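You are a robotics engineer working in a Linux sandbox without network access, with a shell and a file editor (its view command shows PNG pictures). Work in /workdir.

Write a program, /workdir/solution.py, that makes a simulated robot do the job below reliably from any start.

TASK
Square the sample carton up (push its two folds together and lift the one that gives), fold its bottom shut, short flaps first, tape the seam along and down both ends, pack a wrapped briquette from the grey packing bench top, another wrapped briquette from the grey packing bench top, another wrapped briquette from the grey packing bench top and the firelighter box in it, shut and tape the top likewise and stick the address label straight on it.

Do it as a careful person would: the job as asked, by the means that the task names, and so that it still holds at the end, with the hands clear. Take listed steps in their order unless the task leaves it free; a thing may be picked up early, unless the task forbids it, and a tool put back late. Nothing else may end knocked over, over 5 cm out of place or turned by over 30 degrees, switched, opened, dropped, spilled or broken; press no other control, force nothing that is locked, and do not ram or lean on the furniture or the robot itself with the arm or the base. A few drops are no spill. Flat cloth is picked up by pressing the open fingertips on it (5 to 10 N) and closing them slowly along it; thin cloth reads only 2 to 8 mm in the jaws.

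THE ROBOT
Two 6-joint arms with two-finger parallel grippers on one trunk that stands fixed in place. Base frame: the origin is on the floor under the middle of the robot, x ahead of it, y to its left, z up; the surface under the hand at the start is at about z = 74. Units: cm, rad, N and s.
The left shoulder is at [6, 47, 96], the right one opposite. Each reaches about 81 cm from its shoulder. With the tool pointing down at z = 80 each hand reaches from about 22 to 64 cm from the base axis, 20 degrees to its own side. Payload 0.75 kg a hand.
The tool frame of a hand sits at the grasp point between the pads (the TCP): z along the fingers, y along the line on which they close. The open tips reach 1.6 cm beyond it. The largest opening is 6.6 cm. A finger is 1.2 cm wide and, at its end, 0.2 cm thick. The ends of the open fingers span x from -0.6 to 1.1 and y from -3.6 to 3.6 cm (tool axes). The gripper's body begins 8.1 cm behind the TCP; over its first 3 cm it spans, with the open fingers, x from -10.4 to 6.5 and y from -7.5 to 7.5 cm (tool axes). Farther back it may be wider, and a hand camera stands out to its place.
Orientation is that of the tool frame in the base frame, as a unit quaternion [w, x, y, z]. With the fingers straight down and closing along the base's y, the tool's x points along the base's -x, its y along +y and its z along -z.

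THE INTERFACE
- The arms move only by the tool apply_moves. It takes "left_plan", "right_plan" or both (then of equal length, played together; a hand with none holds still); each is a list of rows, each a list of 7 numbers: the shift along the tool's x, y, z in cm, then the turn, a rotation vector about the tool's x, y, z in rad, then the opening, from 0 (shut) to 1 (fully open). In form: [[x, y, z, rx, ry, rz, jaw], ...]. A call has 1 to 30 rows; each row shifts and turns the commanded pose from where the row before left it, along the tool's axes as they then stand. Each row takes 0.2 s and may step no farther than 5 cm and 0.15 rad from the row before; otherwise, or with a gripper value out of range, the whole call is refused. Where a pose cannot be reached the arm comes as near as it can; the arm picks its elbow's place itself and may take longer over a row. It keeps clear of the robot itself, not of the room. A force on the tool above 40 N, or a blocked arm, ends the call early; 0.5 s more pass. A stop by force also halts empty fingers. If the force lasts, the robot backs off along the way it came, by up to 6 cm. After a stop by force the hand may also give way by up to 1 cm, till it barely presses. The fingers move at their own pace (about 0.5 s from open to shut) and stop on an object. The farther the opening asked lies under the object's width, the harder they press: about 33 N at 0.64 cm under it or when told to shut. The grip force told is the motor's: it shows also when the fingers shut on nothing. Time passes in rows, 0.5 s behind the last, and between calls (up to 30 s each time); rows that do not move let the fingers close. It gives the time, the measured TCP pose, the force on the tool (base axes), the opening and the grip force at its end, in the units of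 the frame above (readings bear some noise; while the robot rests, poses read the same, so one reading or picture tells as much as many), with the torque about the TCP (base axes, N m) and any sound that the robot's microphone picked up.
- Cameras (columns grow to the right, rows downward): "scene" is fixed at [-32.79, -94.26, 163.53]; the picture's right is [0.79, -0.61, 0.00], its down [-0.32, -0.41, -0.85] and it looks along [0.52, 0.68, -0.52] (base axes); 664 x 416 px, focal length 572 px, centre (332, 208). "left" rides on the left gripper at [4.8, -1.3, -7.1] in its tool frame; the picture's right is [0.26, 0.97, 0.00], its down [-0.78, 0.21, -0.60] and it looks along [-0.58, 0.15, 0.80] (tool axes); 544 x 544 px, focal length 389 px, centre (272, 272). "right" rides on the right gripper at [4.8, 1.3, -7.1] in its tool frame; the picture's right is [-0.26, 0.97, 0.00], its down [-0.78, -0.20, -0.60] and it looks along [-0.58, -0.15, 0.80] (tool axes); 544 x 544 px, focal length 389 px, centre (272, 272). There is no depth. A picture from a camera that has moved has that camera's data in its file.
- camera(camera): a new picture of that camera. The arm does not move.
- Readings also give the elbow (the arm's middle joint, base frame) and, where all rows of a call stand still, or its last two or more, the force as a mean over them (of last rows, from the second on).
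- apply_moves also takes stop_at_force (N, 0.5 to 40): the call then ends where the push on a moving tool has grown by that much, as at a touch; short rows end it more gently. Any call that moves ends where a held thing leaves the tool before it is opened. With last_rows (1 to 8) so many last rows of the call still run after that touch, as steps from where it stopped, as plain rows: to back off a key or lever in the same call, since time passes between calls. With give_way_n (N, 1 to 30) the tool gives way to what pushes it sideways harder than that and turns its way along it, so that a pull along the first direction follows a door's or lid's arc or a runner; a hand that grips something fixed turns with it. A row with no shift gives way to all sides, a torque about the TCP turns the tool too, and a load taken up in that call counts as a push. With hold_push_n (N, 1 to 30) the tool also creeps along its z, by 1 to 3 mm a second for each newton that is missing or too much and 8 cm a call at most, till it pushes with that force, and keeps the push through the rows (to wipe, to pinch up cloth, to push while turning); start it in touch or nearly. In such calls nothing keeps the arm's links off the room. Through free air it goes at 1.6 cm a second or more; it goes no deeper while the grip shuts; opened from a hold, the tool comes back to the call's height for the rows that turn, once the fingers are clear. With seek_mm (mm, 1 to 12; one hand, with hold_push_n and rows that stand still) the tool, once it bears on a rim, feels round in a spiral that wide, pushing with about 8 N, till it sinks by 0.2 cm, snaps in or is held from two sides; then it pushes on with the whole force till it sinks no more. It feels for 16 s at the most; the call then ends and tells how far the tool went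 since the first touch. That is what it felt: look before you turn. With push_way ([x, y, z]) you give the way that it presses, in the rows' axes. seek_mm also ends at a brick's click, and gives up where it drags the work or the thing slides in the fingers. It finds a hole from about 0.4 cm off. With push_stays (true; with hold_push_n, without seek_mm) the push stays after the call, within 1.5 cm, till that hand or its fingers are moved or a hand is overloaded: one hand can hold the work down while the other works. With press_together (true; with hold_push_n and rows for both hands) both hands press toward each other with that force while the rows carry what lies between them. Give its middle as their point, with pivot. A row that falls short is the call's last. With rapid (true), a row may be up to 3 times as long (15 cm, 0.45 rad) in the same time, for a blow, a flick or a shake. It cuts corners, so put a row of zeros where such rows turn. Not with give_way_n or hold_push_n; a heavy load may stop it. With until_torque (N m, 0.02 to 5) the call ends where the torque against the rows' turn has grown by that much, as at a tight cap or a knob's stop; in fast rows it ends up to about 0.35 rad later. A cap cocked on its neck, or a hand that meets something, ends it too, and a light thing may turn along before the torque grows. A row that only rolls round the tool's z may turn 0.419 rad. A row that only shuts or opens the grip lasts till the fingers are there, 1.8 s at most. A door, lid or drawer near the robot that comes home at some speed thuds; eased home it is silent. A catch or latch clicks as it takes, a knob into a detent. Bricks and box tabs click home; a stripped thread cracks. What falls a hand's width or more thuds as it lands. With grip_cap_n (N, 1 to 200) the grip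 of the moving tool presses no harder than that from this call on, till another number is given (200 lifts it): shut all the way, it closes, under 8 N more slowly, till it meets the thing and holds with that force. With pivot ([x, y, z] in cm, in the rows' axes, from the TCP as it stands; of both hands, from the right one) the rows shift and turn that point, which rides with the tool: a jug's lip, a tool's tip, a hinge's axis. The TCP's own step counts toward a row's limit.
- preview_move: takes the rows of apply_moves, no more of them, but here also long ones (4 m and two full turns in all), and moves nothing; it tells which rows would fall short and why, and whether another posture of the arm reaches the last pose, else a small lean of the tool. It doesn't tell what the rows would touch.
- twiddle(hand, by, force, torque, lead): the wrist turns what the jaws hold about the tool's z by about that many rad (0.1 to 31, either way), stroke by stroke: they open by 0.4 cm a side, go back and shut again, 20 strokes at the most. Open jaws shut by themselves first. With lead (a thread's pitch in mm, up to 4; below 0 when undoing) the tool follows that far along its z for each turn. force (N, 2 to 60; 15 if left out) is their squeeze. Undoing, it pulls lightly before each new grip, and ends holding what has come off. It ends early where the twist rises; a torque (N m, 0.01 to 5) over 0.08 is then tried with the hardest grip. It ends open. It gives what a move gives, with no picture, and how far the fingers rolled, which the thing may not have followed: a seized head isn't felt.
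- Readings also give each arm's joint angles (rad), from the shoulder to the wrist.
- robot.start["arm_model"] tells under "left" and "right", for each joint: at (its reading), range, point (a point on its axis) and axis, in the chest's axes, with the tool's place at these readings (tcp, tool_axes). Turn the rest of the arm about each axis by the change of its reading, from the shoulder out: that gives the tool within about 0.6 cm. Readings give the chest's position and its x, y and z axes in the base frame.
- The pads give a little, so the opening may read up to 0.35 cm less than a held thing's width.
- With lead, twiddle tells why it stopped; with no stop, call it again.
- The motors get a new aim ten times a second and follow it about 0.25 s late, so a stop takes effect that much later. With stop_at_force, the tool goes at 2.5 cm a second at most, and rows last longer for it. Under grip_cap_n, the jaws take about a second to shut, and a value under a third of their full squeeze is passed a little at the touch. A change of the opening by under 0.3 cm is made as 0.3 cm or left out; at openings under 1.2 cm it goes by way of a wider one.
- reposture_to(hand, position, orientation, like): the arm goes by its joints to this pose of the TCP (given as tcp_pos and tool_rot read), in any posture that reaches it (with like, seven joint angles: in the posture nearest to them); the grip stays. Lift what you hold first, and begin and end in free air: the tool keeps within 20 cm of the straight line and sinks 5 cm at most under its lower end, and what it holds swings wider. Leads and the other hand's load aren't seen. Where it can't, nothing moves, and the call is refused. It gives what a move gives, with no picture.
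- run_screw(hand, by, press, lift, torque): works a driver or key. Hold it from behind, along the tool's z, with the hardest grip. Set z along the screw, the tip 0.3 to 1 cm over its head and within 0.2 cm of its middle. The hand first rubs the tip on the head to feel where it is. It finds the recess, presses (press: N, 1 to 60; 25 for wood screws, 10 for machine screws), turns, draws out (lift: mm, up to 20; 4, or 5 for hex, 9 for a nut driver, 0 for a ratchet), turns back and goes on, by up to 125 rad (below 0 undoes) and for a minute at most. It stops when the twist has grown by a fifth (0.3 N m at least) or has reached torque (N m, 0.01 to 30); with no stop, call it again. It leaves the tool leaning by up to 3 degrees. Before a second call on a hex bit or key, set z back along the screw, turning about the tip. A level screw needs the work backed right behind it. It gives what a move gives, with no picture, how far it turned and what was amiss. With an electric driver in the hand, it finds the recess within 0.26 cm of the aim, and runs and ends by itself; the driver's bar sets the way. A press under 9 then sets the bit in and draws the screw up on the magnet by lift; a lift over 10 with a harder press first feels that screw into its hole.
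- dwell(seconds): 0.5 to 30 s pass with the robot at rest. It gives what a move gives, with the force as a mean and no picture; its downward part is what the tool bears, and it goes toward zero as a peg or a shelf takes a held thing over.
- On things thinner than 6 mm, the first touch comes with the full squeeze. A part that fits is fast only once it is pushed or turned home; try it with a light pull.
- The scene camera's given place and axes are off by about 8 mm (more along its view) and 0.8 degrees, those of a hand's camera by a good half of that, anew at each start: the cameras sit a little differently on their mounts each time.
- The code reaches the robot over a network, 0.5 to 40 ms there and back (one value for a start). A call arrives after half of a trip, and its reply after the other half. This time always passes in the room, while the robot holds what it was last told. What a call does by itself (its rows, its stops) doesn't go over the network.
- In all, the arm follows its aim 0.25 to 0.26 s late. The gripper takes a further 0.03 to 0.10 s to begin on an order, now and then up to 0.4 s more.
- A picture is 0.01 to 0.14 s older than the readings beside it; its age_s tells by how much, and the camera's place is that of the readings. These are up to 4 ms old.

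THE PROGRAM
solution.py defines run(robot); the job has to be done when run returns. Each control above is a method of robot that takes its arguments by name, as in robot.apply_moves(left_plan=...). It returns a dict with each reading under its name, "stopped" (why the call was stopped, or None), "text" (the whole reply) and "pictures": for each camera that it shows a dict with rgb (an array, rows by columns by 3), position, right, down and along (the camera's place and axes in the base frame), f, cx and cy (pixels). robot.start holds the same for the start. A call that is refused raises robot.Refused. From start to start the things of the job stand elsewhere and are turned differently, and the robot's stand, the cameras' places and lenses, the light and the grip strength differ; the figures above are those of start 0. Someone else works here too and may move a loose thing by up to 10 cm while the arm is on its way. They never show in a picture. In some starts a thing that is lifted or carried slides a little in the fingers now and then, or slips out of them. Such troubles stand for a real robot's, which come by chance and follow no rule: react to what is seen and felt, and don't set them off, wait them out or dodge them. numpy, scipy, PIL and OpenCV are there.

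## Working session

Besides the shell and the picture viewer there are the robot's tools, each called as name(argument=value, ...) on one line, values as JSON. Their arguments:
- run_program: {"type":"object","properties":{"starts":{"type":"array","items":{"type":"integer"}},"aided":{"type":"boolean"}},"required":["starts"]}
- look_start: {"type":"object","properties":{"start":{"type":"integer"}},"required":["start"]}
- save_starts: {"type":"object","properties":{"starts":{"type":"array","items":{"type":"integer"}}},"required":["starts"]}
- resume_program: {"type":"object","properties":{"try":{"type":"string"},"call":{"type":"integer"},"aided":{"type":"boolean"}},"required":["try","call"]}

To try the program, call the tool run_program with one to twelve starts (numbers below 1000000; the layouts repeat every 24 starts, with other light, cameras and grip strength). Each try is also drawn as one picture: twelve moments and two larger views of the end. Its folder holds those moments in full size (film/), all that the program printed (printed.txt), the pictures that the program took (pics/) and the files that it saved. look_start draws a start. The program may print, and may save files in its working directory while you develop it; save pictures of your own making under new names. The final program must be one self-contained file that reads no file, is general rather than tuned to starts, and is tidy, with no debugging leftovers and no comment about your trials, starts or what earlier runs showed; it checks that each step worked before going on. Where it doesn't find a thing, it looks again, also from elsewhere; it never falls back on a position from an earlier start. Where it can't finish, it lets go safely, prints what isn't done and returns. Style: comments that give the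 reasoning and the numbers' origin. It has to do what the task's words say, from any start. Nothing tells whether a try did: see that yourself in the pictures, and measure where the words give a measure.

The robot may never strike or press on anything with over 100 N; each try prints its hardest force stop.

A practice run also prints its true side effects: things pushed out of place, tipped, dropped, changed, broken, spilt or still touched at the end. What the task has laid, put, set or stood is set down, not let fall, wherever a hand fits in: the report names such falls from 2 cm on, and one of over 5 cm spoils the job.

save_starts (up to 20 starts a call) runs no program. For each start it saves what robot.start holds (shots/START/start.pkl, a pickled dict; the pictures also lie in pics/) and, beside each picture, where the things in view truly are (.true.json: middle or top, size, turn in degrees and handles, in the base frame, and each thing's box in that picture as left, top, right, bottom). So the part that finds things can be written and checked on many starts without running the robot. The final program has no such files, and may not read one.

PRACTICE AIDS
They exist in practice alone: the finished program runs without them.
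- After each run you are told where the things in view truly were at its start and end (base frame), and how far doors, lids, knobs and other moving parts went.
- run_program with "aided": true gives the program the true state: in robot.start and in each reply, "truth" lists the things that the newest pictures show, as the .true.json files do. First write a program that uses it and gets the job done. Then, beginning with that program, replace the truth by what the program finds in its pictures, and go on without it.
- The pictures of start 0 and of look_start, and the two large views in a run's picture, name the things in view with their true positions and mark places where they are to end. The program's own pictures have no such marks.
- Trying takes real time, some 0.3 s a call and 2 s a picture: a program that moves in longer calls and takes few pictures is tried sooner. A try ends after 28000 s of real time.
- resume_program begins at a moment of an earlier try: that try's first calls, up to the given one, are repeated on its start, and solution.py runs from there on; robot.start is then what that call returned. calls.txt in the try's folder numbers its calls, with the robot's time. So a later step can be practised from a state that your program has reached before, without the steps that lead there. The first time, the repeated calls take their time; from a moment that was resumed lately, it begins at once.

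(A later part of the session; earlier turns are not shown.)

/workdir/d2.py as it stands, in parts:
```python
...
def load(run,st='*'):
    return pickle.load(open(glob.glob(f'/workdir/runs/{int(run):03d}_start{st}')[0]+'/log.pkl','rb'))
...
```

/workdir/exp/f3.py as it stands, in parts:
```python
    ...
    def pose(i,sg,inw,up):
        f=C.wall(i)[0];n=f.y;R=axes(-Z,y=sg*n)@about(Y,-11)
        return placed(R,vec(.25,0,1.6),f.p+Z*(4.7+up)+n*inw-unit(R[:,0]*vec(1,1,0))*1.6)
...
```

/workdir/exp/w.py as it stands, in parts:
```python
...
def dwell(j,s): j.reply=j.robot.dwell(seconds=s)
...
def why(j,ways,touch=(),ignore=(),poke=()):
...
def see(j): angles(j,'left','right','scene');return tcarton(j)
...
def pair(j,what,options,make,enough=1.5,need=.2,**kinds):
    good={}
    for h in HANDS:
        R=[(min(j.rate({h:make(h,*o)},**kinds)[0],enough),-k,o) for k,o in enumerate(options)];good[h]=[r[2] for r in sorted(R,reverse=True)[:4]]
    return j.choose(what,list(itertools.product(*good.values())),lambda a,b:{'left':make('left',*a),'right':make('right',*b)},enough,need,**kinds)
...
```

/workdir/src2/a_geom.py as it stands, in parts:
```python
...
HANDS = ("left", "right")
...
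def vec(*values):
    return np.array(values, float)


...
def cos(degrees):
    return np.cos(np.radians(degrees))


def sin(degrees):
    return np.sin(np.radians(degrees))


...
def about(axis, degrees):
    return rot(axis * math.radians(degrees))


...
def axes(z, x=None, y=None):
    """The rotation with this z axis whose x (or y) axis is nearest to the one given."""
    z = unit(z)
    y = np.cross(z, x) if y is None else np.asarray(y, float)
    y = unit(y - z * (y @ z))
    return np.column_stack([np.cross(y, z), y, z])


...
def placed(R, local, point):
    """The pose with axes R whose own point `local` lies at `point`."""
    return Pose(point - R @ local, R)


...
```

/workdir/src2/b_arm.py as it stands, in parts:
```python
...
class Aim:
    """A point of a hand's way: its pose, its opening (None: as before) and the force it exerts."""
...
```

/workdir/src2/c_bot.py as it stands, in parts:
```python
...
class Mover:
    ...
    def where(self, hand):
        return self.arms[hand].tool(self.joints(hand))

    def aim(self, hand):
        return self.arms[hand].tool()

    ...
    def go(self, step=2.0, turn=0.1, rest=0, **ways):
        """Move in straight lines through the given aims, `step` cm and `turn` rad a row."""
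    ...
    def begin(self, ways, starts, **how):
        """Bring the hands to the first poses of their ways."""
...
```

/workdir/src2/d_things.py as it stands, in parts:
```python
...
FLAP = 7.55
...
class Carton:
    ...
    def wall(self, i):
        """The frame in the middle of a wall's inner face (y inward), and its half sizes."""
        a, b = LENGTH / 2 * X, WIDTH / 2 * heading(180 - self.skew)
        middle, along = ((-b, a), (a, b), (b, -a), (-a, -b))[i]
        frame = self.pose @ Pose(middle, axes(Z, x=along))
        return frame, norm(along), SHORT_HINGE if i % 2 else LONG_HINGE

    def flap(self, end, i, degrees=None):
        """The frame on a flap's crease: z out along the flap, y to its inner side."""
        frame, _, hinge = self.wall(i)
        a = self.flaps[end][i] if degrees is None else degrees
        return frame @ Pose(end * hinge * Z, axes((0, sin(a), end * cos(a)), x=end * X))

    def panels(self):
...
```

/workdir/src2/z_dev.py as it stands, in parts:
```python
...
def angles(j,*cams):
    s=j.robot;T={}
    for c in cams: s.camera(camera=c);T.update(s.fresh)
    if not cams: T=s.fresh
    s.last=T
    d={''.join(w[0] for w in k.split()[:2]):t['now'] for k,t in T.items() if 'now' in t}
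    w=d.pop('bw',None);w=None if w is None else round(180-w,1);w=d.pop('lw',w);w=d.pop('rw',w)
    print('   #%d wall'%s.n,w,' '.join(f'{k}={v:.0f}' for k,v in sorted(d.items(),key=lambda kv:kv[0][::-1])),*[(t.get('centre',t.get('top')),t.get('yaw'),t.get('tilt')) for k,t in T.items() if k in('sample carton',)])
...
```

```bash
cd /workdir && cat calfit.py calfit2.py tmp/lay.py; ls runs/047_start18 runs/047_start18/*; python3 tmp/lay.py
```

```text
from dev import *
from scipy.ndimage import map_coordinates
def feats(p,fm):
    im=cv2.GaussianBlur(p['rgb'].astype(np.float32),(0,0),.7)
    return (im[...,0]-im[...,2]),im.sum(2)/3
def segs(y0):
    # y0: y of fold L ; (a,b,outward,kind,group)
    S=[]
    for sx in(-1,1):
        S.append((A(34.5+sx*12.7,y0-16,75.2),A(34.5+sx*12.7,y0-36,75.2),X*sx,'e',0,[A(-sx*.4,0,-.95)]))
        S.append((A(34.5+sx*12.7,y0-1,74.3),A(34.5+sx*12.7,y0-14,74.3),X*sx,'e',1,[A(0,0,-.3),A(-sx*.4,0,.65)]))
        S.append((A(34.5+sx*6,y0-.3,74.65),A(34.5+sx*12,y0-.3,74.65),Y,'e',2,[A(0,0,-.65)]))
        S.append((A(34.5+sx*6,y0-36.7,75.2),A(34.5+sx*12,y0-36.7,75.2),-Y,'e',3,[A(0,0,-.65)]))
        S.append((A(34.5+sx*5.1,y0-17,75.2),A(34.5+sx*5.1,y0-35,75.2),X*sx,'c',6,[]))
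    S.append((A(30.5,y0,74.65),A(38.5,y0,74.65),Y,'e',4,[A(0,0,-.65)]))
    S.append((A(30.5,y0-37,75.2),A(38.5,y0-37,75.2),-Y,'e',5,[A(0,0,-.65)]))
    return S
def match(p,F,fm,S,R,t,rng,sh):
    out=[]
    for a,b,o,kind,g,alt in S:
        P=a+(b-a)*np.linspace(0,1,int(np.linalg.norm(b-a)*2))[:,None];P0=P.copy();P=P+o*sh[g]
        u=proj(P,R,t,p);d=unit(u[-1]-u[0]);n=A(-d[1],d[0])
        if n@(proj(P[0]+o*.1,R,t,p)-u[0])<0:n=-n
        best=max([A(0,0,0)]+alt,key=lambda v:(proj(P+v,R,t,p)@n).mean());P=P+best;P0=P0+best;u=proj(P,R,t,p)
        if kind=='c' and rng>8: continue
        s=np.arange(-rng-3,rng+3.01,.25);G=u[:,None]+s[:,None]*n
        v=map_coordinates(F[0 if kind=='e' else 1],[G[...,1],G[...,0]],order=1)
        bad=map_coordinates(fm,[G[...,1],G[...,0]],order=0,cval=1)
        if kind=='e': sc=v[:,6:-18]-v[:,18:-6];sc[(bad[:,:-24]+bad[:,24:])>0]=0;th=12
        else: sc=(v[:,:-24]+v[:,24:])/2-v[:,12:-12];sc[bad.any(1)]=0;th=1.5
        k=sc.argmax(1);ok=sc.max(1)>th
        for i in np.where(ok)[0]: out.append([*P0[i],*n,(u[i]@n)+s[k[i]+12],g,*o,1 if kind=='e' else .3])
    return np.array(out)
def res(M,R,t,p,sh): return ((proj(M[:,:3]+M[:,7:10]*sh[M[:,6].astype(int)][:,None],R,t,p)*M[:,3:5]).sum(1)-M[:,5])*M[:,10]
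if __name__=='__main__':
  D={};sh=np.zeros(7);ims=[]
  for st,y0 in((10,32.5),(18,32.5),(13,37.5)):
    L=load(4,f'start{st}')
    for h in HANDS:
        P=[p for p in L['pics'] if p['cam']==h]
        fm=cv2.dilate((np.max([cv2.blur(p['rgb'],(5,5)).max(2) for p in P],0)<70).astype(np.uint8),np.ones((9,9)));ims.append(fm*255)
        D[st,h]=[]
        for p in P:
            R,t=camRT(p);F=feats(p,fm)
            for rng in(45,30,15,8,4,3):
                M=match(p,F,fm,segs(y0),R,t,rng,sh)
                r=least_squares(lambda x:np.r_[res(M,rot(x[:3])@R,t+x[3:],p,sh),x[3:]*(rng-3)],np.zeros(6),loss='soft_l1',f_scale=rng/8)
                R=rot(r.x[:3])@R;t=t+r.x[3:]
            R0,t0=camRT(p);q=np.delete(p['read'][h+'_joint angles'],2)
            if st==10: print(h,q,deg(rvec(R@R0.T)),t-t0,len(M),np.median(np.abs(r.fun)).round(2))
            D[st,h].append(({k:v for k,v in p.items() if k!='rgb'},M,R,t,q,np.median(np.abs(r.fun))))
  pickle.dump(D,open('tmp/cal.pkl','wb'));sheet(ims,6,'a.png',.4)
from calfit import *
D=pickle.load(open('tmp/cal.pkl','rb'))
def grav(h,q):
    p,R,P,Ax=chain(h,q);w=P[3];e=P[2]
    ms=[(0.79,SH[h]+(e-SH[h])*.68,1),(0.32,e+(w-e)*.35,2),(0.41,e+(w-e)*.84,3),(0.115,w+R[:,2]*4.7,4),(0.6,w+R[:,2]*11,5)]
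    return np.array([sum(m*9.81*np.cross(c-P[j],-Z)@Ax[j]/100 for m,c,k in ms if k>=j) for j in range(6)])
G={'off':6,'cam':6,'brot':2,'bpos':3,'sag':3,'play':2,'gain':6,'load':6,'tool':2,'bl':6,'sh':7,'f':1,'len':2,'sgn':6}
def model(x,names,h,d):
    p,M,R1,t1,q,_,g,tau,Rm,tm=d;v={k:np.zeros(n) for k,n in G.items()};i=0
    for k in names: v[k]=x[i:i+G[k]];i+=G[k]
    dq=v['off']+v['gain']*q+v['load']*tau+v['bl']*np.tanh(tau/A(.3,.3,.2,.03,.03,.02))+v['sgn']*np.tanh(g/.03)
    dq[[1,2,4]]+=v['sag']*g[[1,2,4]];dq[3]+=v['play'][0]*g[3]+v['play'][1]*np.tanh(g[3]/.02)
    pp,R=fk(h,q+rad(dq));B=rot(rad([*v['brot'],0]));pp=SH[h]+B@(pp-SH[h])+v['bpos'];R=B@R
    return R@rot(rad(v['cam'][:3]))@Rm,pp+R@(tm+v['cam'][3:]),v,pp,R
for (st,h),L in D.items():
    for i,d in enumerate(L):
        p,M,R1,t1,q,e=d;r=p['read'];pp,R=fk(h,q);R0,t0=camRT(p)
        tau=jac(h,q).T@np.r_[np.array(r[h+'_ft_force'])/100,r[h+'_wrist_torque']]
        L[i]=(p,M[::6],R1,t1,q,e,grav(h,q),tau,R.T@R0,R.T@(t0-pp))
    D[st,h]=[d for d in L if d[5]<.3 and len(d[1])>30 and np.linalg.norm(d[3]-d[0]["position"])<3]
import sys
if __name__=='__main__':
 for names in [a.split(',') for a in sys.argv[1:]]:
  print(names)
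  for (st,h),L in D.items():
    def f(x):
        o=[]
        for d in L:
            R,t,v,_,_=model(x,names,h,d);p=dict(d[0]);p['f']*=1+v['f'][0]/100;o.append(res(d[1],R,t,p,v['sh']))
        return np.r_[np.concatenate(o),x*.5]
    r=least_squares(f,np.zeros(sum(G[k] for k in names)),max_nfev=6);v=model(r.x,names,h,L[0])[2]
    E=np.array([model(r.x,names,h,d)[3]-fk(h,d[4])[0] for d in L])
    print(st,h[0],len(L),'rms %.2f'%np.sqrt((r.fun**2).mean()),*[f'{k}{v[k]}' for k in names],'tcp',E.mean(0),E.std(0))
import json,glob,pickle,numpy as np
for s in range(24):
    T={};B={}
    for f in glob.glob(f'shots/{s}/pics/*.true.json'):
        J=json.load(open(f));J=J if isinstance(J,list) else J.get('things',J)
        for t in J:
            if t['name']=='wrapped briquette': B[tuple(t['centre'])]=t
            else: T[t['name']]=t
    def f(n):
        t=T.get(n) if isinstance(n,str) else n
        if t is None: return '      -       '
        c=t.get('centre',t.get('top'));return '(%3.0f,%3.0f,%4.0f)'%(c[0],c[1],t.get('yaw',0))
    t=T.get('sample carton inside');c='      -       '
    if t:
        a=np.radians(t['yaw']);ex=np.array([np.cos(a),np.sin(a)]);ey=np.array([-ex[1],ex[0]]);p=np.array(t['top'][:2])+4.5*ey+7.5*ex;c='(%3.0f,%3.0f,%4.0f)'%(*p,t['yaw'])
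    print('%2d'%s,'C',c,'G',f('red tape gun'),'F',f('label feeder'),'Lf',f('carton leaflet'),'Bx',f('firelighter box'),*[f(b) for b in sorted(B.values(),key=lambda t:-t['centre'][1])])
    if s==0: print([(k,v.get('centre',v.get('top')),v.get('size')) for k,v in T.items() if 'bench' in k or 'leaf' in k])
runs/047_start18/calls.txt
runs/047_start18/film.png
runs/047_start18/log.pkl
runs/047_start18/printed.txt
runs/047_start18/solution.py

runs/047_start18:
calls.txt
film
film.png
log.pkl
pics
printed.txt
solution.py

runs/047_start18/film:
00_300s.png
01_316s.png
02_338s.png
03_343s.png
04_346s.png
05_349s.png
06_351s.png
07_354s.png
08_355s.png
09_356s.png
10_357s.png
11_357s.png

runs/047_start18/pics:
311_scene.json
311_scene.png
318_scene.json
318_scene.png
320_scene.json
320_scene.png
322_scene.json
322_scene.png
324_scene.json
324_scene.png
326_scene.json
326_scene.png
328_scene.json
328_scene.png
330_scene.json
330_scene.png
331_left.json
331_left.png
332_right.json
332_right.png
333_scene.json
333_scene.png
 0 C ( 41, 38, -61) G       -        F       -        Lf       -        Bx ( 49, -9, 163) ( 33, 14, -12) ( 38,  5,  -2) ( 33, -2,  -4)
[]
 1 C ( 34, 22,-129) G       -        F ( 49, -6, -77) Lf       -        Bx ( 47,-29,-163) ( 33, -4,   9) ( 28,-13,  15) ( 26,-24, -24)
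 2 C ( 37, 16,-125) G       -        F ( 47,-13, -82) Lf       -        Bx ( 49,-28,-171) ( 27, -6,  -9) ( 29,-14,   6) ( 34,-30, -69)
 3 C ( 41, 23, -78) G       -        F ( 49, -9, -53) Lf       -        Bx ( 40,-24,-141) ( 26, -3, -23) ( 30,-14, -15) ( 28,-25,-136)
 4 C ( 36, 19,-119) G       -        F ( 47,-11, -96) Lf       -        Bx ( 53,-23,  -9) ( 31,-14,-124) ( 31,-29,  -1) ( 29,-36,  19)
 5 C ( 33, 22, -77) G       -        F ( 48, -8,-107) Lf ( 68, 14, -87) Bx ( 43,-22,   2) ( 27, -2,  12) ( 31,-18,  -5) ( 41,-34,-116)
 6 C ( 32, 14, -53) G       -        F ( 49,-19,-103) Lf ( 71,  3, -91) Bx ( 38,-38, 110) ( 27, -8, -23) ( 26,-18,  23) ( 35,-29, 175)
 7 C ( 54, 33, -73) G       -        F ( 58,  8, -76) Lf       -        Bx ( 40,-16,  70) ( 34, 16, -38) ( 34,  7,   5) ( 42, -4,  -4)
 8 C ( 43, 19, -90) G       -        F ( 45,-10,-108) Lf       -        Bx ( 38,-23,   3) ( 27, -4, -11) ( 30,-14,  30) ( 33,-32,  -8)
 9 C ( 29, 25, -71) G       -        F ( 48,  5, -70) Lf       -        Bx ( 54,-10, 106) ( 34,  1,-118) ( 28,-13,   0) ( 28,-23,  48)
10 C ( 34, 14, -90) G       -        F ( 47,-14, -90) Lf       -        Bx ( 49,-30, -29) ( 27,-12,   0) ( 27,-19,   2) ( 37,-29,  75)
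11 C ( 34, 24, -90) G ( 36, 57,  10) F ( 47, -4, -90) Lf ( 69, 24, -90) Bx ( 52,-16,  -2) ( 27, -2,   0) ( 27, -9,   2) ( 45,-26,   3)
12 C ( 37, 20,-127) G       -        F ( 45, -7, -74) Lf       -        Bx ( 50,-21, -63) ( 26, -3,  18) ( 29,-13,  -8) ( 29,-25, -16)
13 C ( 34, 19, -90) G       -        F ( 47,-10, -90) Lf       -        Bx ( 40,-24, -35) ( 27, -6,   0) ( 27,-14,   2) ( 27,-21,   4)
14 C ( 34, 19, -90) G       -        F       -        Lf       -        Bx ( 48,-29, -64) ( 27, -6,   0) ( 27,-14,   2) ( 27,-21,   4)
15 C ( 34, 29, -90) G       -        F ( 47,  0, -90) Lf       -        Bx ( 47,-19, 122) ( 36, -1,  89) ( 27, -4,   2) ( 33,-12, 172)
16 C ( 38, 25, -93) G       -        F       -        Lf       -        Bx ( 51,-24,  -6) ( 27,  1,   0) ( 31, -8,  29) ( 28,-19,   4)
17 C ( 38, 21, -81) G       -        F ( 48, -6, -94) Lf       -        Bx ( 44,-32, -60) ( 32, -4,   6) ( 29,-17, -23) ( 43,-19, 153)
18 C ( 34, 14, -90) G       -        F ( 47,-14, -90) Lf       -        Bx ( 46,-27, 174) ( 27,-12,   0) ( 27,-19,   2) ( 27,-26,   4)
19 C ( 35, 15,-109) G       -        F ( 48, -9, -72) Lf       -        Bx ( 53,-23,  28) ( 28, -7,   3) ( 26,-18, -12) ( 38,-26, 114)
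20 C ( 31, 22,-116) G       -        F       -        Lf ( 63, 20, -90) Bx ( 50,-28,  41) ( 27, -5,-161) ( 34,-14, -13) ( 26,-22,  -3)
21 C ( 38, 37, -95) G       -        F       -        Lf       -        Bx ( 49, -3, -15) ( 34, 15,  20) ( 40,  6, -11) ( 40,-14, -13)
22 C ( 34, 29, -90) G       -        F ( 47,  0, -90) Lf       -        Bx ( 39,-18, -83) ( 27,  4,   0) ( 27, -4,   2) ( 27,-11,   4)
23 C ( 34, 24, -90) G       -        F ( 47, -4, -90) Lf ( 69, 24, -90) Bx ( 44,-24, 160) ( 27, -2,   0) ( 32, -9,-177) ( 27,-16,   4)
```

View /workdir/start0/pics/000_scene.png

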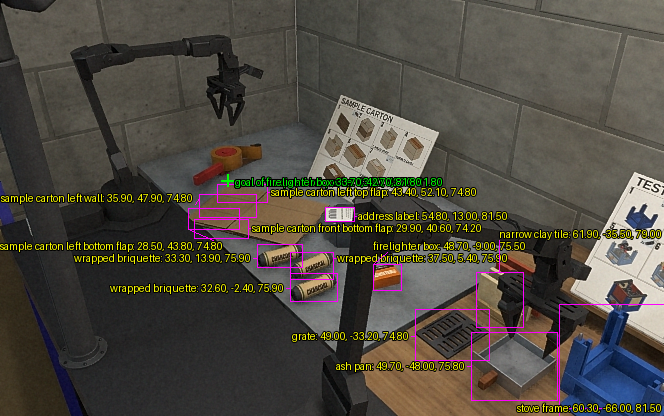

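View /workdir/runs/047_start18/film.png

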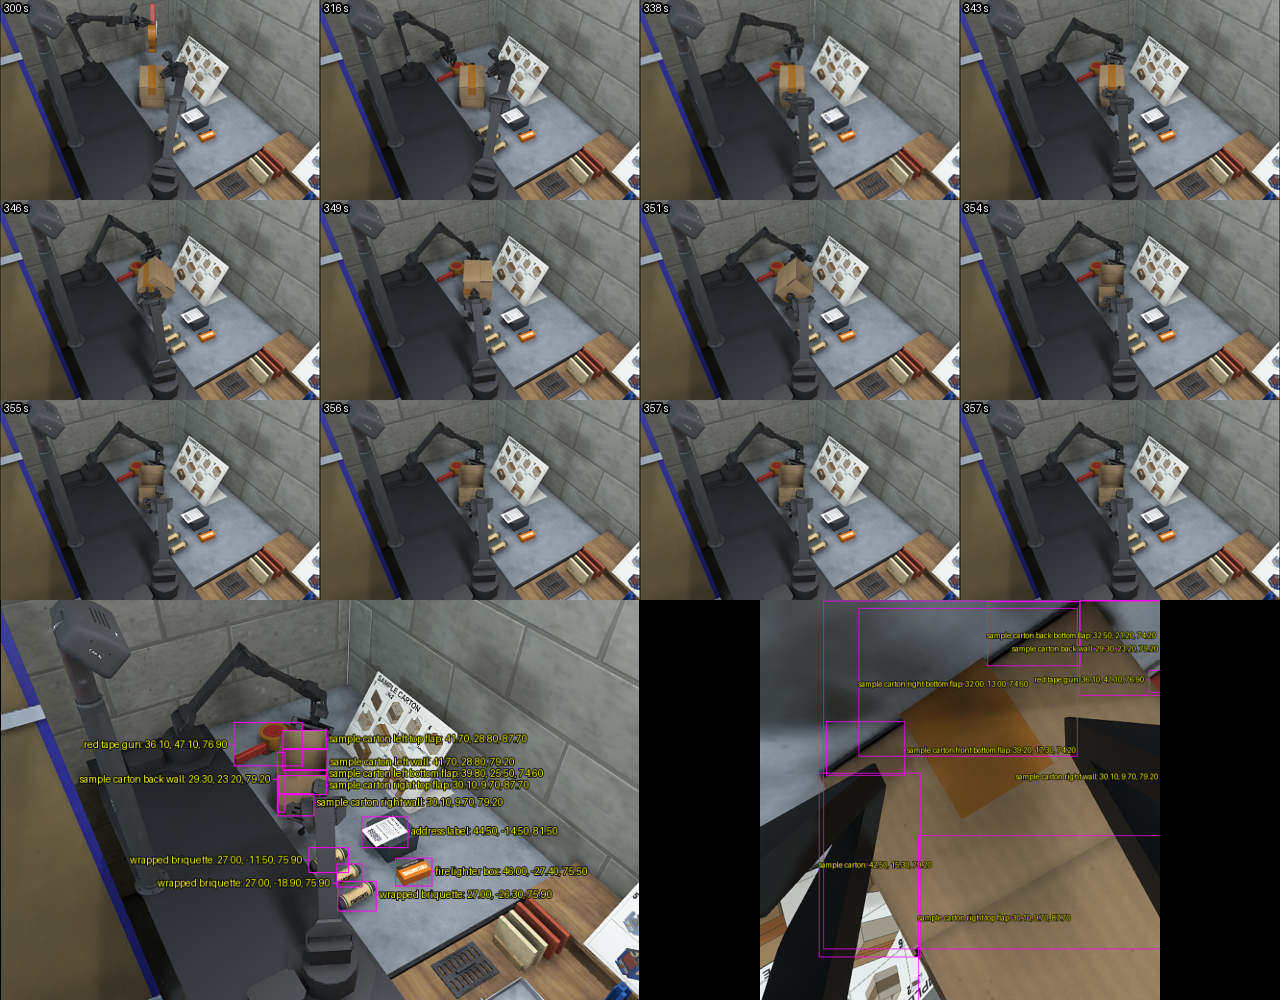

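```bash
cd /workdir && cat shots/11/pics/*scene.true.json | python3 -c "
import json,sys
J=json.load(sys.stdin);J=J if isinstance(J,list) else J.get('things',J)
for t in J: print(t)
"; tail -20 runs/047_start18/printed.txt
```

```text
{'name': 'wrapped briquette', 'centre': [27.0, -1.5, 75.9], 'size': [12.0, 3.8, 3.8], 'yaw': 0.0, 'tilt': 0, 'foot_top_z': [74.0, 77.8], 'box': [293, 280, 348, 326]}
{'name': 'sample carton inside', 'top': [30.0, 31.5, 81.8], 'size': [20.8, 13.8], 'yaw': -90.0}
{'name': 'wrapped briquette', 'centre': [27.0, -8.9, 75.9], 'size': [12.0, 3.8, 3.8], 'yaw': 2.0, 'tilt': 0, 'foot_top_z': [74.0, 77.8], 'box': [315, 322, 350, 358]}
{'name': 'wrapped briquette', 'centre': [44.6, -26.2, 75.9], 'size': [12.0, 3.8, 3.8], 'yaw': 3.0, 'tilt': 0, 'foot_top_z': [74.0, 77.8], 'box': [466, 342, 533, 399]}
{'name': 'firelighter box', 'centre': [51.6, -16.1, 75.5], 'size': [9.0, 5.0, 3.0], 'yaw': -2.0, 'tilt': 0, 'foot_top_z': [74.0, 77.0], 'box': [460, 276, 522, 329]}
{'name': 'address label', 'centre': [44.5, -4.5, 81.5], 'size': [7.6, 11.4, 0.0], 'yaw': -90.0, 'tilt': 0, 'foot_top_z': [81.4, 81.6], 'box': [395, 224, 462, 285]}
{'name': 'sample carton left top flap', 'centre': [43.0, 35.0, 74.8], 'handles': [[46.0, 35.0, 74.8]], 'moves': 'turns', 'axis': [0.0, 1.0, -0.03], 'pivot': [39.2, 35.0, 74.8], 'now': 0.0, 'shut_open': [90.0, 0.0], 'box': [273, 118, 315, 170]}
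{'name': 'sample carton front top flap', 'centre': [43.4, 31.5, 74.2], 'handles': [[46.3, 31.5, 74.2]], 'moves': 'turns', 'axis': [0.0, -1.0, 0.0], 'pivot': [39.6, 31.5, 74.2], 'now': 0.0, 'shut_open': [90.0, 0.0]}
{'name': 'sample carton left wall', 'centre': [34.5, 35.0, 74.8], 'moves': 'turns', 'axis': [-1.0, 0.0, 0.0], 'pivot': [34.5, 27.5, 74.9], 'now': 2.0, 'shut_open': [90.0, 0.0], 'box': [234, 129, 305, 188]}
{'name': 'sample carton left bottom flap', 'centre': [26.0, 35.0, 74.8], 'handles': [[23.0, 32.6, 74.9]], 'moves': 'turns', 'axis': [0.0, -1.0, 0.03], 'pivot': [29.8, 35.0, 74.8], 'now': 0.0, 'shut_open': [90.0, 0.0], 'box': [203, 146, 264, 203]}
{'name': 'sample carton back top flap', 'centre': [43.4, 16.5, 75.1], 'handles': [[46.4, 16.5, 75.1]], 'moves': 'turns', 'axis': [0.0, 1.0, 0.0], 'pivot': [39.6, 16.5, 75.1], 'now': 0.0, 'shut_open': [90.0, 0.0]}
{'name': 'sample carton front bottom flap', 'centre': [25.6, 31.5, 74.2], 'handles': [[22.6, 35.1, 74.2]], 'moves': 'turns', 'axis': [0.0, 1.0, 0.0], 'pivot': [29.4, 31.5, 74.2], 'now': 0.0, 'shut_open': [90.0, 0.0], 'box': [201, 160, 263, 231]}
{'name': 'sample carton back wall', 'centre': [34.5, 16.5, 75.1], 'moves': 'turns', 'axis': [-1.0, 0.0, 0.0], 'pivot': [34.5, 5.5, 74.9], 'now': 178.0, 'shut_open': [90.0, 0.0], 'box': [263, 169, 345, 269]}
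{'name': 'label feeder', 'centre': [47.1, -4.5, 77.7], 'size': [12.0, 11.8, 7.5], 'yaw': -90.0, 'tilt': 0, 'foot_top_z': [74.0, 81.5], 'box': [394, 211, 481, 305]}
{'name': 'red tape gun', 'centre': [35.9, 56.9, 76.9], 'size': [30.7, 12.5, 5.8], 'yaw': 10.0, 'tilt': 0, 'foot_top_z': [74.0, 79.8], 'handles': [[27.0, 53.6, 76.9]], 'box': [175, 59, 297, 131]}
{'name': 'carton leaflet', 'centre': [69.4, 24.0, 87.3], 'size': [42.0, 19.3, 26.5], 'yaw': -90.0, 'tilt': 0, 'foot_top_z': [74.0, 100.5], 'box': [348, 0, 554, 213]}
   #274 wall 89.2 bb=90 fb=90 bt=1 ft=1 rt=-0
[ 0.01  0.9   1.5   1.17  1.9  -0.59] [ 1.2   0.75  1.87  0.21 -1.05  1.8 ]
#275 l [43.  29.7 84.9] d [-0.1  0.1  0.1] r0.1 F [1. 8. 1.] g 6.6  
#275 r [30.   7.5 84.9] d [-0.4  0.1 -0.4] r0.5 F [-6. -7. -3.] g 6.6  
   #276 wall 89.2 bb=90 fb=90 bt=1 ft=1 lt=0 rt=-0 ([39.9, 16.6, 78.8], -121.0, 44)
[ 0.08  1.01  1.24  0.92  2.02 -1.35] [ 1.06  0.76  1.84 -0.35 -0.91  1.32]
#277 l [43.  29.6 81.8] d [-0.3  0.  -0.2] r0.3 F [10.  8. -2.] g 6.56  
#277 r [30.1  7.6 81.8] d [-0.3 -0.  -0.5] r0.5 F [-4. -9. -3.] g 6.6  
   #278 wall 89.2 bb=90 fb=90 lb=90 bt=1 ft=1 lt=0 rt=-0
[ 0.13  0.79  1.47  0.67  1.57 -2.09] [ 1.09  0.67  1.7  -0.85 -0.23  1.14]
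#279 l [43.  29.6 80. ] d [-0.1  0.3  0.8] r0.2 F [ 2. 12. 10.] g 6.56  
#279 r [30.1  7.6 80. ] d [-0.2  0.1  0.5] r1.0 F [ -7. -17.   7.] g 6.6  
   #280 wall 89.2 bb=90 fb=90 lb=90 bt=1 ft=1 lt=0 rt=-0
[ 0.13  0.83  1.46  0.67  1.54 -2.11] [ 1.09  0.72  1.7  -0.74 -0.25  1.03]
#281 l [44.2 31.7 80. ] d [-0.1  0.1  0.3] r0.5 F [-4. -1.  2.] g 6.56  
#281 r [28.8  5.5 80. ] d [-0.1 -0.3 -0.5] r0.7 F [ 2.  4. -3.] g 6.6  
   #282 wall 89.2 bb=90 fb=90 lb=90 bt=1 ft=1 lt=0 rt=-0
[ 0.09  0.85  1.4   0.64  1.59 -2.12] [ 1.1   0.66  1.81 -0.59 -0.3   0.87]
   #285 wall 89.2 bb=90 fb=90 lb=90 rb=90 ft=1 lt=0 rt=-0 ([42.5, 15.3, 79.2], -121.0, 90)
   carton [35.89 19.25 79.24] x 58.6 z [ 0. -0.  1.] 89.2 [90. 90. 90. 90.] [ 1.  0.  1. -0.]
```

```bash
cd /workdir && cat >> exp/w.py <<'E'
BALL=vec(.25,0,1.15)
def hook(C,end,i,a,way,s,lam,roll,F=0,dl=38,r=5.8):
    n=C.wall(i)[0].y*way;b=a*way;dl=np.clip(b+40,0,dl);m=n*cos(dl)-Z*sin(dl);tp=24 if roll%180 else 20
    R=about(m,lam)@axes(-Z*cos(dl-tp)-n*sin(dl-tp),x=n)@about(Z,roll)
    g=C.flap(end,i,a);e=max(dl-b,0);p=g@vec(0,-.15-way*(.65+(FLAP-r)*np.tan(np.radians(min(e,45)))),r)+s
    return Aim(placed(R,BALL,p),0,(way*g.y*cos(e)-g.z*sin(e))*F)
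def symfold(j,end,way,angs,Fs,s=-6,dl=38,watch=True):
    C=j.carton;d=C.pose.x*np.sign(C.pose.x[1]);left=min((0,2),key=lambda i:C.wall(i)[0].y@vec(-1,1,0));P=C.panels()
    j.world['rest']=[b for k,b in enumerate(P) if k not in((2,8) if end>0 else (1,7))]
    def mk(h,lam,roll):
        w=[hook(C,end,left if h=='left' else 2-left,a,way,s*d,lam,roll,F,dl) for a,F in zip(angs,Fs)]
        return [Aim(w[0].pose+Z*4,0)]+w+[w[-1].pose+Z*4]
    o,W,st=pair(j,'sym',[(l,r) for l in(0,20,-20,35,-35,50,-50) for r in(0,180,90,-90)],mk,enough=.7,ignore=('carton',),need=-9);print(o);why(j,W,ignore=('carton',))
    del j.world['rest'];j.begin(W,st)
    for k in range(1,len(angs)+2):
        j.go(step=.7,**{q:w[k] for q,w in W.items()})
        if watch: angles(j,'scene')
E
cat > exp/v1.py <<'E'
def main(j):
    see(j)
    symfold(j,1,-1,[15,0,-15,-38,-60,-80,-60,-35],[0,0,2,3,3,3,2,0],dl=25);see(j)
E
./go exp/v1.py 47 285
```

```text
   carton [35.89 19.25 79.24] x 58.6 z [ 0. -0.  1.] 89.2 [90. 90. 90. 90.] [ 1.  0.  1. -0.]
((0, 180), (35, 180))
left n=14 joint5 row0 5.8;
right n=14 joint2 row0 7.6; rest row2 s11 0.5;
apart [2, 26, 26] 0.4
   carton [35.89 19.25 79.24] x 58.6 z [ 0. -0.  1.] 89.2 [90. 90. 90. 90.] [ 1.  0.  1. -0.]
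dry ok 312
```

resume_program(try="runs/047_start18", call=285, aided=true)

```text
start 18: the program ran to its end; ended at 385 s after 27 calls; force stops 0; side effects: none; picture: runs/048_start18/film.png
truly, at the start (base frame, cm): wrapped briquette middle [27.0, -18.9, 75.9], turned 2.0 degrees; sample carton inside top [30.0, 21.5, 81.8], turned -90.0 degrees; wrapped briquette middle [27.0, -26.3, 75.9], turned 4.0 degrees; wrapped briquette middle [27.0, -11.5, 75.9], turned 0.0 degrees; firelighter box middle [46.0, -27.4, 75.5], turned 174.0 degrees; address label middle [44.5, -14.5, 81.5], turned -90.0 degrees; sample carton left wall middle [34.5, 25.0, 74.8], turned to 2.0 degrees (shut 90.0, open 0.0); sample carton left top flap middle [43.0, 25.0, 74.8], turned to 0.0 degrees (shut 90.0, open 0.0); sample carton front top flap middle [43.4, 21.5, 74.2], turned to 0.0 degrees (shut 90.0, open 0.0); sample carton back wall middle [34.5, 6.5, 75.1], turned to 178.0 degrees (shut 90.0, open 0.0); sample carton back top flap middle [43.4, 6.5, 75.1], turned to 0.0 degrees (shut 90.0, open 0.0); sample carton left bottom flap middle [26.0, 25.0, 74.8], turned to 0.0 degrees (shut 90.0, open 0.0); sample carton front bottom flap middle [25.6, 21.5, 74.2], turned to 0.0 degrees (shut 90.0, open 0.0); sample carton right wall middle [34.5, 3.0, 74.4], turned to 2.0 degrees (shut 90.0, open 0.0); sample carton back bottom flap middle [25.6, 6.5, 75.1], turned to 0.0 degrees (shut 90.0, open 0.0); label feeder middle [47.1, -14.5, 77.7], turned -90.0 degrees
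truly, at the end (base frame, cm): sample carton middle [45.4, 13.1, 79.2], turned -119.0 degrees; wrapped briquette middle [27.0, -18.9, 75.9], turned 2.0 degrees; sample carton inside top [38.7, 16.9, 74.8], turned -119.0 degrees; wrapped briquette middle [27.0, -26.3, 75.9], turned 4.0 degrees; wrapped briquette middle [27.0, -11.5, 75.9], turned 0.0 degrees; firelighter box middle [46.0, -27.4, 75.5], turned 174.0 degrees; address label middle [44.5, -14.5, 81.5], turned -90.0 degrees; sample carton front top flap middle [46.1, 12.7, 88.0], turned to -12.5 degrees (shut 90.0, open 0.0); sample carton back top flap middle [30.0, 21.7, 87.4], turned to -36.3 degrees (shut 90.0, open 0.0); sample carton right top flap middle [33.2, 7.1, 87.7], turned to -0.6 degrees (shut 90.0, open 0.0); sample carton right wall middle [33.2, 7.1, 79.2], turned to 89.2 degrees (shut 90.0, open 0.0); sample carton back wall middle [31.9, 20.5, 79.2], turned to 90.8 degrees (shut 90.0, open 0.0); sample carton left top flap middle [44.2, 26.6, 87.7], turned to 0.0 degrees (shut 90.0, open 0.0); sample carton right bottom flap middle [35.0, 10.4, 74.6], turned to 89.9 degrees (shut 90.0, open 0.0); sample carton front bottom flap middle [42.1, 15.0, 74.2], turned to 90.2 degrees (shut 90.0, open 0.0); sample carton back bottom flap middle [35.3, 18.7, 74.2], turned to 90.2 degrees (shut 90.0, open 0.0)
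truly, parts that move: sample carton left wall turns from 90 (shut) to 0 (open) degrees: 2 at the start, 2 to 89.2 on the way, 89.2 at the end; sample carton left top flap turns from 90 (shut) to 0 (open) degrees: 0 at the start, 0 to 0 on the way, 0 at the end; sample carton front top flap turns from 90 (shut) to 0 (open) degrees: 0 at the start, -30.1 to 1.1 on the way, -12.5 at the end; sample carton back wall turns from 90 (shut) to 0 (open) degrees: 178 at the start, 90.8 to 178 on the way, 90.8 at the end; sample carton back top flap turns from 90 (shut) to 0 (open) degrees: 0 at the start, -75.5 to 1.4 on the way, -36.3 at the end; sample carton left bottom flap turns from 90 (shut) to 0 (open) degrees: 0 at the start, 0 to 90 on the way, 89.9 at the end; sample carton front bottom flap turns from 90 (shut) to 0 (open) degrees: 0 at the start, 0 to 90.3 on the way, 90.2 at the end; sample carton right wall turns from 90 (shut) to 0 (open) degrees: 2 at the start, 2 to 89.2 on the way, 89.2 at the end
 [-2. -6. -1.] g 0.0  
#290 r [36.2 11.4 94.4] d [-0.1  0.   0.4] r0.3 F [-3. -6. -1.] g 0.0  
#291 l [28.9 16.3 94.6] d [-0.1  0.2  0.1] r0.4 F [-2.  3. -0.] g 0.0  
#292 l [28.9 16.3 90.6] d [-0.1  0.1  0.2] r0.2 F [ 1. -0.  2.] g 0.0  
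#292 r [36.2 11.4 90.4] d [-0.2 -0.1  0.4] r0.5 F [-1.  1.  2.] g 0.0  
   #293 wall 89.2 bb=90 fb=90 rb=90 bt=1 ft=1 lt=0 rt=-0 ([42.5, 15.3, 79.2], -121.0, 90)
#294 l [27.1 17.4 91.3] d [0.  0.1 0. ] r0.4 F [ 2. -4. -1.] g 0.0  
#294 r [38.  10.3 91.1] d [-0.4 -0.1 -0.4] r0.6 F [ 1.  2. -1.] g 0.0  
   #295 wall 89.2 bb=90 fb=90 rb=90 bt=-0 ft=0 lt=0 rt=-0 ([42.5, 15.3, 79.2], -121.0, 90)
#296 l [25.4 18.5 91.3] d [0.  0.1 0. ] r0.4 F [ 6. -6. -0.] g 0.0  
#296 r [39.7  9.2 91.1] d [-1.3  0.4 -0.4] r1.0 F [-4.  2. -1.] g 0.0  
   #297 wall 89.2 bb=90 fb=90 rb=90 bt=-12 ft=-11 lt=0 rt=-0 ([42.0, 15.6, 79.2], -122.0, 90)
#298 l [23.3 19.8 90.4] d [ 0.3 -0.   0.4] r1.1 F [ 8. -7.  2.] g 0.0  
#298 r [41.8  7.9 90.1] d [-2.1  1.   0.1] r1.7 F [-5.  5.  2.] g 0.0  
   #299 wall 89.2 bb=90 fb=90 rb=90 bt=-26 ft=-25 lt=0 rt=-0 ([41.8, 15.9, 79.3], -121.0, 90)
#300 l [21.9 20.6 88.8] d [ 0.4 -0.   0.5] r1.2 F [ 6. -5.  5.] g 0.0  
#300 r [43.2  7.1 88.6] d [-3.3  2.2  0.6] r3.3 F [-6.  4.  6.] g 0.0  
   #301 wall 89.2 bb=90 fb=90 lb=90 rb=90 bt=-50 ft=-28 lt=0 rt=-0 ([41.8, 16.0, 79.2], -121.0, 90)
#302 l [21.2 21.1 87. ] d [ 0.5 -0.1  0.3] r1.1 F [ 5. -4.  6.] g 0.0  
#302 r [43.9  6.7 86.8] d [-4.1  2.9  1.1] r3.9 F [-7.  6. 12.] g 0.0  
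   #303 wall 89.2 bb=90 fb=90 lb=90 rb=90 bt=-76 ft=-30 lt=0 rt=-1 ([42.1, 15.8, 79.2], -121.0, 90)
#304 l [21.9 20.6 88.8] d [0.  0.1 0.2] r0.3 F [ 2. -2. -1.] g 0.0  
#304 r [43.2  7.1 88.6] d [-2.   1.  -0.6] r1.9 F [-2.  3. -1.] g 0.0  
   #305 wall 89.2 bb=90 fb=90 lb=90 rb=90 bt=-66 ft=-25 lt=0 rt=-1 ([43.8, 14.2, 79.2], -121.0, 90)
#306 l [23.5 19.6 90.5] d [-0.2  0.2  0. ] r0.4 F [-2.  3.  0.] g 0.0  
#306 r [41.6  8.1 90.3] d [-0.  -0.2 -0.5] r0.7 F [ 2.  1. -2.] g 0.0  
   #307 wall 89.2 bb=90 fb=90 rb=90 bt=-36 ft=-12 lt=0 rt=-1 ([45.4, 13.1, 79.2], -119.0, 90)
#308 l [23.5 19.6 94.5] d [-0.1  0.3 -0. ] r0.1 F [-1. -0. -3.] g 0.0  
#308 r [41.6  8.1 94.3] d [-0.  -0.1 -0.6] r0.7 F [ 1.  2. -2.] g 0.0  
   #309 wall 89.2 bb=90 fb=90 rb=90 bt=-36 ft=-12 lt=0 rt=-1 ([45.4, 13.1, 79.2], -119.0, 90)
   #312 wall 89.2 bb=90 fb=90 rb=90 bt=-36 ft=-12 lt=0 rt=-1 ([45.4, 13.1, 79.2], -119.0, 90)
   carton [38.68 16.83 79.23] x 60.5 z [0. 0. 1.] 89.2 [90. 90. 90. 90.] [-12.   0. -36.  -1.]
```

```bash
cd /workdir && cat > exp/v1.py <<'E'
def main(j):
    see(j)
    symfold(j,1,-1,[15,0,-15,-38,-60,-85,-70,-50,-35],[0,0,5,6,6,6,2,0,0],dl=25);see(j)
E
./go exp/v1.py 47 285
```

```text
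   carton [35.89 19.25 79.24] x 58.6 z [ 0. -0.  1.] 89.2 [90. 90. 90. 90.] [ 1.  0.  1. -0.]
((0, 180), (35, 180))
left n=17 joint5 row0 5.8;
right n=17 joint2 row0 7.6; rest row2 s11 0.5;
apart [2, 26, 26] 0.4
   carton [35.89 19.25 79.24] x 58.6 z [ 0. -0.  1.] 89.2 [90. 90. 90. 90.] [ 1.  0.  1. -0.]
dry ok 314
```

resume_program(try="runs/047_start18", call=285, aided=true)

```text
start 18: the program ran to its end; ended at 386 s after 29 calls; force stops 0; side effects: none; picture: runs/049_start18/film.png
truly, at the start (base frame, cm): wrapped briquette middle [27.0, -18.9, 75.9], turned 2.0 degrees; sample carton inside top [30.0, 21.5, 81.8], turned -90.0 degrees; wrapped briquette middle [27.0, -26.3, 75.9], turned 4.0 degrees; wrapped briquette middle [27.0, -11.5, 75.9], turned 0.0 degrees; firelighter box middle [46.0, -27.4, 75.5], turned 174.0 degrees; address label middle [44.5, -14.5, 81.5], turned -90.0 degrees; sample carton left wall middle [34.5, 25.0, 74.8], turned to 2.0 degrees (shut 90.0, open 0.0); sample carton left top flap middle [43.0, 25.0, 74.8], turned to 0.0 degrees (shut 90.0, open 0.0); sample carton front top flap middle [43.4, 21.5, 74.2], turned to 0.0 degrees (shut 90.0, open 0.0); sample carton back wall middle [34.5, 6.5, 75.1], turned to 178.0 degrees (shut 90.0, open 0.0); sample carton back top flap middle [43.4, 6.5, 75.1], turned to 0.0 degrees (shut 90.0, open 0.0); sample carton left bottom flap middle [26.0, 25.0, 74.8], turned to 0.0 degrees (shut 90.0, open 0.0); sample carton front bottom flap middle [25.6, 21.5, 74.2], turned to 0.0 degrees (shut 90.0, open 0.0); sample carton right wall middle [34.5, 3.0, 74.4], turned to 2.0 degrees (shut 90.0, open 0.0); sample carton back bottom flap middle [25.6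, 6.5, 75.1], turned to 0.0 degrees (shut 90.0, open 0.0); label feeder middle [47.1, -14.5, 77.7], turned -90.0 degrees
truly, at the end (base frame, cm): sample carton middle [44.7, 13.7, 79.2], turned -122.0 degrees; wrapped briquette middle [27.0, -18.9, 75.9], turned 2.0 degrees; wrapped briquette middle [27.0, -26.3, 75.9], turned 4.0 degrees; wrapped briquette middle [27.0, -11.5, 75.9], turned 0.0 degrees; firelighter box middle [46.0, -27.4, 75.5], turned 174.0 degrees; address label middle [44.5, -14.5, 81.5], turned -90.0 degrees; sample carton front top flap middle [45.8, 13.1, 87.9], turned to -19.1 degrees (shut 90.0, open 0.0); sample carton back top flap middle [29.4, 23.0, 87.2], turned to -40.9 degrees (shut 90.0, open 0.0); sample carton right top flap middle [32.2, 8.1, 87.7], turned to -1.4 degrees (shut 90.0, open 0.0); sample carton right wall middle [32.2, 8.2, 79.2], turned to 89.2 degrees (shut 90.0, open 0.0); sample carton back wall middle [31.6, 21.7, 79.2], turned to 90.8 degrees (shut 90.0, open 0.0); sample carton left top flap middle [44.0, 27.2, 87.7], turned to 0.0 degrees (shut 90.0, open 0.0); sample carton right bottom flap middle [34.2, 11.5, 74.6], turned to 89.9 degrees (shut 90.0, open 0.0); sample carton front bottom flap middle [41.5, 15.8, 74.2], turned to 90.2 degrees (shut 90.0, open 0.0); sample carton back bottom flap middle [34.8, 19.7, 74.2], turned to 90.2 degrees (shut 90.0, open 0.0); sample carton left wall middle [44.0, 27.2, 79.2], turned to 89.2 degrees (shut 90.0, open 0.0)
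truly, parts that move: sample carton left wall turns from 90 (shut) to 0 (open) degrees: 2 at the start, 2 to 89.2 on the way, 89.2 at the end; sample carton left top flap turns from 90 (shut) to 0 (open) degrees: 0 at the start, 0 to 0 on the way, 0 at the end; sample carton front top flap turns from 90 (shut) to 0 (open) degrees: 0 at the start, -41.7 to 1.1 on the way, -19.1 at the end; sample carton back wall turns from 90 (shut) to 0 (open) degrees: 178 at the start, 90.8 to 178 on the way, 90.8 at the end; sample carton back top flap turns from 90 (shut) to 0 (open) degrees: 0 at the start, -83.7 to 0.8 on the way, -40.9 at the end; sample carton left bottom flap turns from 90 (shut) to 0 (open) degrees: 0 at the start, 0 to 90 on the way, 89.9 at the end; sample carton front bottom flap turns from 90 (shut) to 0 (open) degrees: 0 at the start, 0 to 90.2 on the way, 90.2 at the end; sample carton right wall turns from 90 (shut) to 0 (open) degrees: 2 at the start, 2 to 89.2 on the way, 89.2 at the end
 
#292 r [36.2 11.4 90.4] d [-0.2  0.   0.5] r0.4 F [1. 1. 3.] g 0.0  
   #293 wall 89.2 bb=90 fb=90 rb=90 bt=1 ft=1 lt=0 rt=-0 ([42.5, 15.3, 79.2], -121.0, 90)
#294 l [27.1 17.4 91.3] d [-0.1  0.  -0. ] r0.4 F [ 3. -4. -1.] g 0.0  
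#294 r [38.  10.3 91.1] d [-0.4 -0.  -0.6] r0.7 F [ 2.  3. -1.] g 0.0  
   #295 wall 89.2 bb=90 fb=90 rb=90 bt=-1 ft=0 lt=0 rt=-0 ([42.5, 15.3, 79.2], -121.0, 90)
#296 l [25.4 18.5 91.3] d [-0.2  0.2 -0.1] r0.6 F [ 6. -6.  1.] g 0.0  
#296 r [39.7  9.2 91.1] d [-0.6  0.  -0.6] r0.9 F [-3.  4.  1.] g 0.0  
   #297 wall 89.2 bb=90 fb=90 rb=90 bt=-16 ft=-14 lt=0 rt=-0 ([42.3, 15.4, 79.2], -122.0, 90)
#298 l [23.3 19.8 90.4] d [0.1 0.2 0.2] r0.4 F [ 7. -6.  4.] g 0.0  
#298 r [41.8  7.9 90.2] d [-1.8  0.8 -0.3] r1.7 F [-5.  6.  5.] g 0.0  
   #299 wall 89.2 bb=90 fb=90 rb=90 bt=-33 ft=-26 lt=0 rt=-0 ([42.0, 15.7, 79.2], -122.0, 90)
#300 l [21.9 20.6 88.8] d [0.2 0.1 0.2] r0.4 F [ 6. -6.  3.] g 0.0  
#300 r [43.2  7.1 88.6] d [-2.8  1.7  0.2] r2.4 F [-7.  4.  6.] g 0.0  
   #301 wall 89.2 bb=90 fb=90 lb=90 rb=90 bt=-56 ft=-36 lt=0 rt=-0 ([42.0, 15.7, 79.2], -122.0, 90)
#302 l [21.1 21.1 86.5] d [0.2 0.  0.1] r0.4 F [ 4. -3.  6.] g 0.0  
#302 r [44.   6.6 86.3] d [-3.7  2.7  1.6] r3.4 F [-6.  5. 15.] g 0.0  
   #303 wall 89.2 bb=90 fb=90 lb=90 rb=90 bt=-84 ft=-42 lt=0 rt=0 ([42.1, 15.7, 79.2], -122.0, 90)
#304 l [21.5 20.9 87.9] d [0.  0.2 0. ] r0.5 F [ 1. -1. -2.] g 0.0  
#304 r [43.6  6.9 87.7] d [-2.4  1.5  0.1] r2.4 F [-2.  4.  1.] g 0.0  
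   #305 wall 89.2 bb=90 fb=90 lb=90 rb=90 bt=-74 ft=-29 lt=0 rt=-2 ([43.7, 14.2, 79.2], -123.0, 90)
#306 l [22.5 20.3 89.6] d [-0.1  0.   0.1] r0.2 F [ 1.  0. -2.] g 0.0  
#306 r [42.6  7.5 89.4] d [-1.   0.3 -0.7] r1.2 F [ 0.  2. -4.] g 0.0  
   #307 wall 89.2 bb=90 fb=90 lb=90 rb=90 bt=-60 ft=-24 lt=0 rt=-1 ([44.3, 13.9, 79.2], -122.0, 90)
#308 l [23.5 19.6 90.5] d [-0.3  0.2  0.1] r0.4 F [-3.  3.  1.] g 0.0  
#308 r [41.6  8.1 90.3] d [-0.  -0.2 -0.6] r0.7 F [ 1.  2. -2.] g 0.0  
   #309 wall 89.2 bb=90 fb=90 rb=90 bt=-52 ft=-19 lt=0 rt=-1 ([44.7, 13.7, 79.2], -122.0, 90)
#310 l [23.5 19.6 94.5] d [-0.1  0.1  0.1] r0.3 F [-1. -1. -3.] g 0.0  
#310 r [41.6  8.1 94.3] d [-0.  -0.1 -0.6] r0.6 F [ 1.  1. -2.] g 0.0  
   #311 wall 89.2 bb=90 fb=90 rb=90 bt=-41 ft=-19 lt=0 rt=-1 ([44.7, 13.7, 79.2], -122.0, 90)
   #314 wall 89.2 bb=90 fb=90 rb=90 bt=-41 ft=-19 lt=0 rt=-1 ([44.7, 13.7, 79.2], -122.0, 90)
   carton [38.13 17.71 79.23] x 58.1 z [0. 0. 1.] 89.2 [90. 90. 90. 90.] [-19.   0. -41.  -1.]
```

```bash
cd /workdir && cat >> exp/w.py <<'E'
def symfold(j,end,way,a0,a1,s=-6,dl=38,F0=8,watch=True,hold=0):
    C=j.carton;d=C.pose.x*np.sign(C.pose.x[1]);left=min((0,2),key=lambda i:C.wall(i)[0].y@vec(-1,1,0));P=C.panels();I={'left':left,'right':2-left}
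    j.world['rest']=[b for k,b in enumerate(P) if k not in((2,8) if end>0 else (1,7))]
    angs=np.linspace(a0,a1,int(abs(a1-a0)/12)+1)
    def mk(h,lam,roll):
        w=[hook(C,end,I[h],a,way,s*d,lam,roll,0,dl) for a in [a0-15*way,*angs]]
        return [Aim(w[0].pose+Z*4,0)]+w+[w[-1].pose+Z*8]
    o,W,st=pair(j,'sym',[(l,r) for l in(0,20,-20,35,-35,50,-50) for r in(0,180,90,-90)],mk,enough=.7,ignore=('carton',),need=-9);print(o);why(j,W,ignore=('carton',));O=dict(zip(HANDS,o))
    del j.world['rest'];j.begin(W,st);j.go(**{h:W[h][1:3] for h in HANDS});F={h:F0 for h in HANDS}
    for a in angs[1:]:
        j.go(step=.7,**{h:hook(C,end,I[h],a,way,s*d,*O[h],F[h],dl) for h in HANDS})
        for h in HANDS: F[h]=np.clip(F[h]+1.5*way*(j.aim(h).p-j.where(h).p)@C.wall(I[h])[0].y,3,14)
        if watch: print(F);angles(j,'scene')
    if hold: dwell(j,hold)
    j.go(step=.7,**{h:W[h][-1] for h in HANDS})
E
cat > exp/v1.py <<'E'
def main(j):
    see(j)
    symfold(j,1,-1,0,-85,dl=25);see(j)
E
./go exp/v1.py 47 285
```

```text
   carton [35.89 19.25 79.24] x 58.6 z [ 0. -0.  1.] 89.2 [90. 90. 90. 90.] [ 1.  0.  1. -0.]
((0, 180), (35, 180))
left n=15 joint5 row0 5.8;
right n=15 joint2 row0 7.6; rest row2 s11 0.5;
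apart [2, 26, 26] 0.4
{'left': np.float64(8.0), 'right': np.float64(8.0)}
{'left': np.float64(8.0), 'right': np.float64(8.0)}
{'left': np.float64(8.0), 'right': np.float64(8.0)}
{'left': np.float64(8.0), 'right': np.float64(8.0)}
{'left': np.float64(8.0), 'right': np.float64(8.0)}
{'left': np.float64(8.0), 'right': np.float64(8.0)}
{'left': np.float64(8.0), 'right': np.float64(8.0)}
   carton [35.89 19.25 79.24] x 58.6 z [ 0. -0.  1.] 89.2 [90. 90. 90. 90.] [ 1.  0.  1. -0.]
dry ok 310
```

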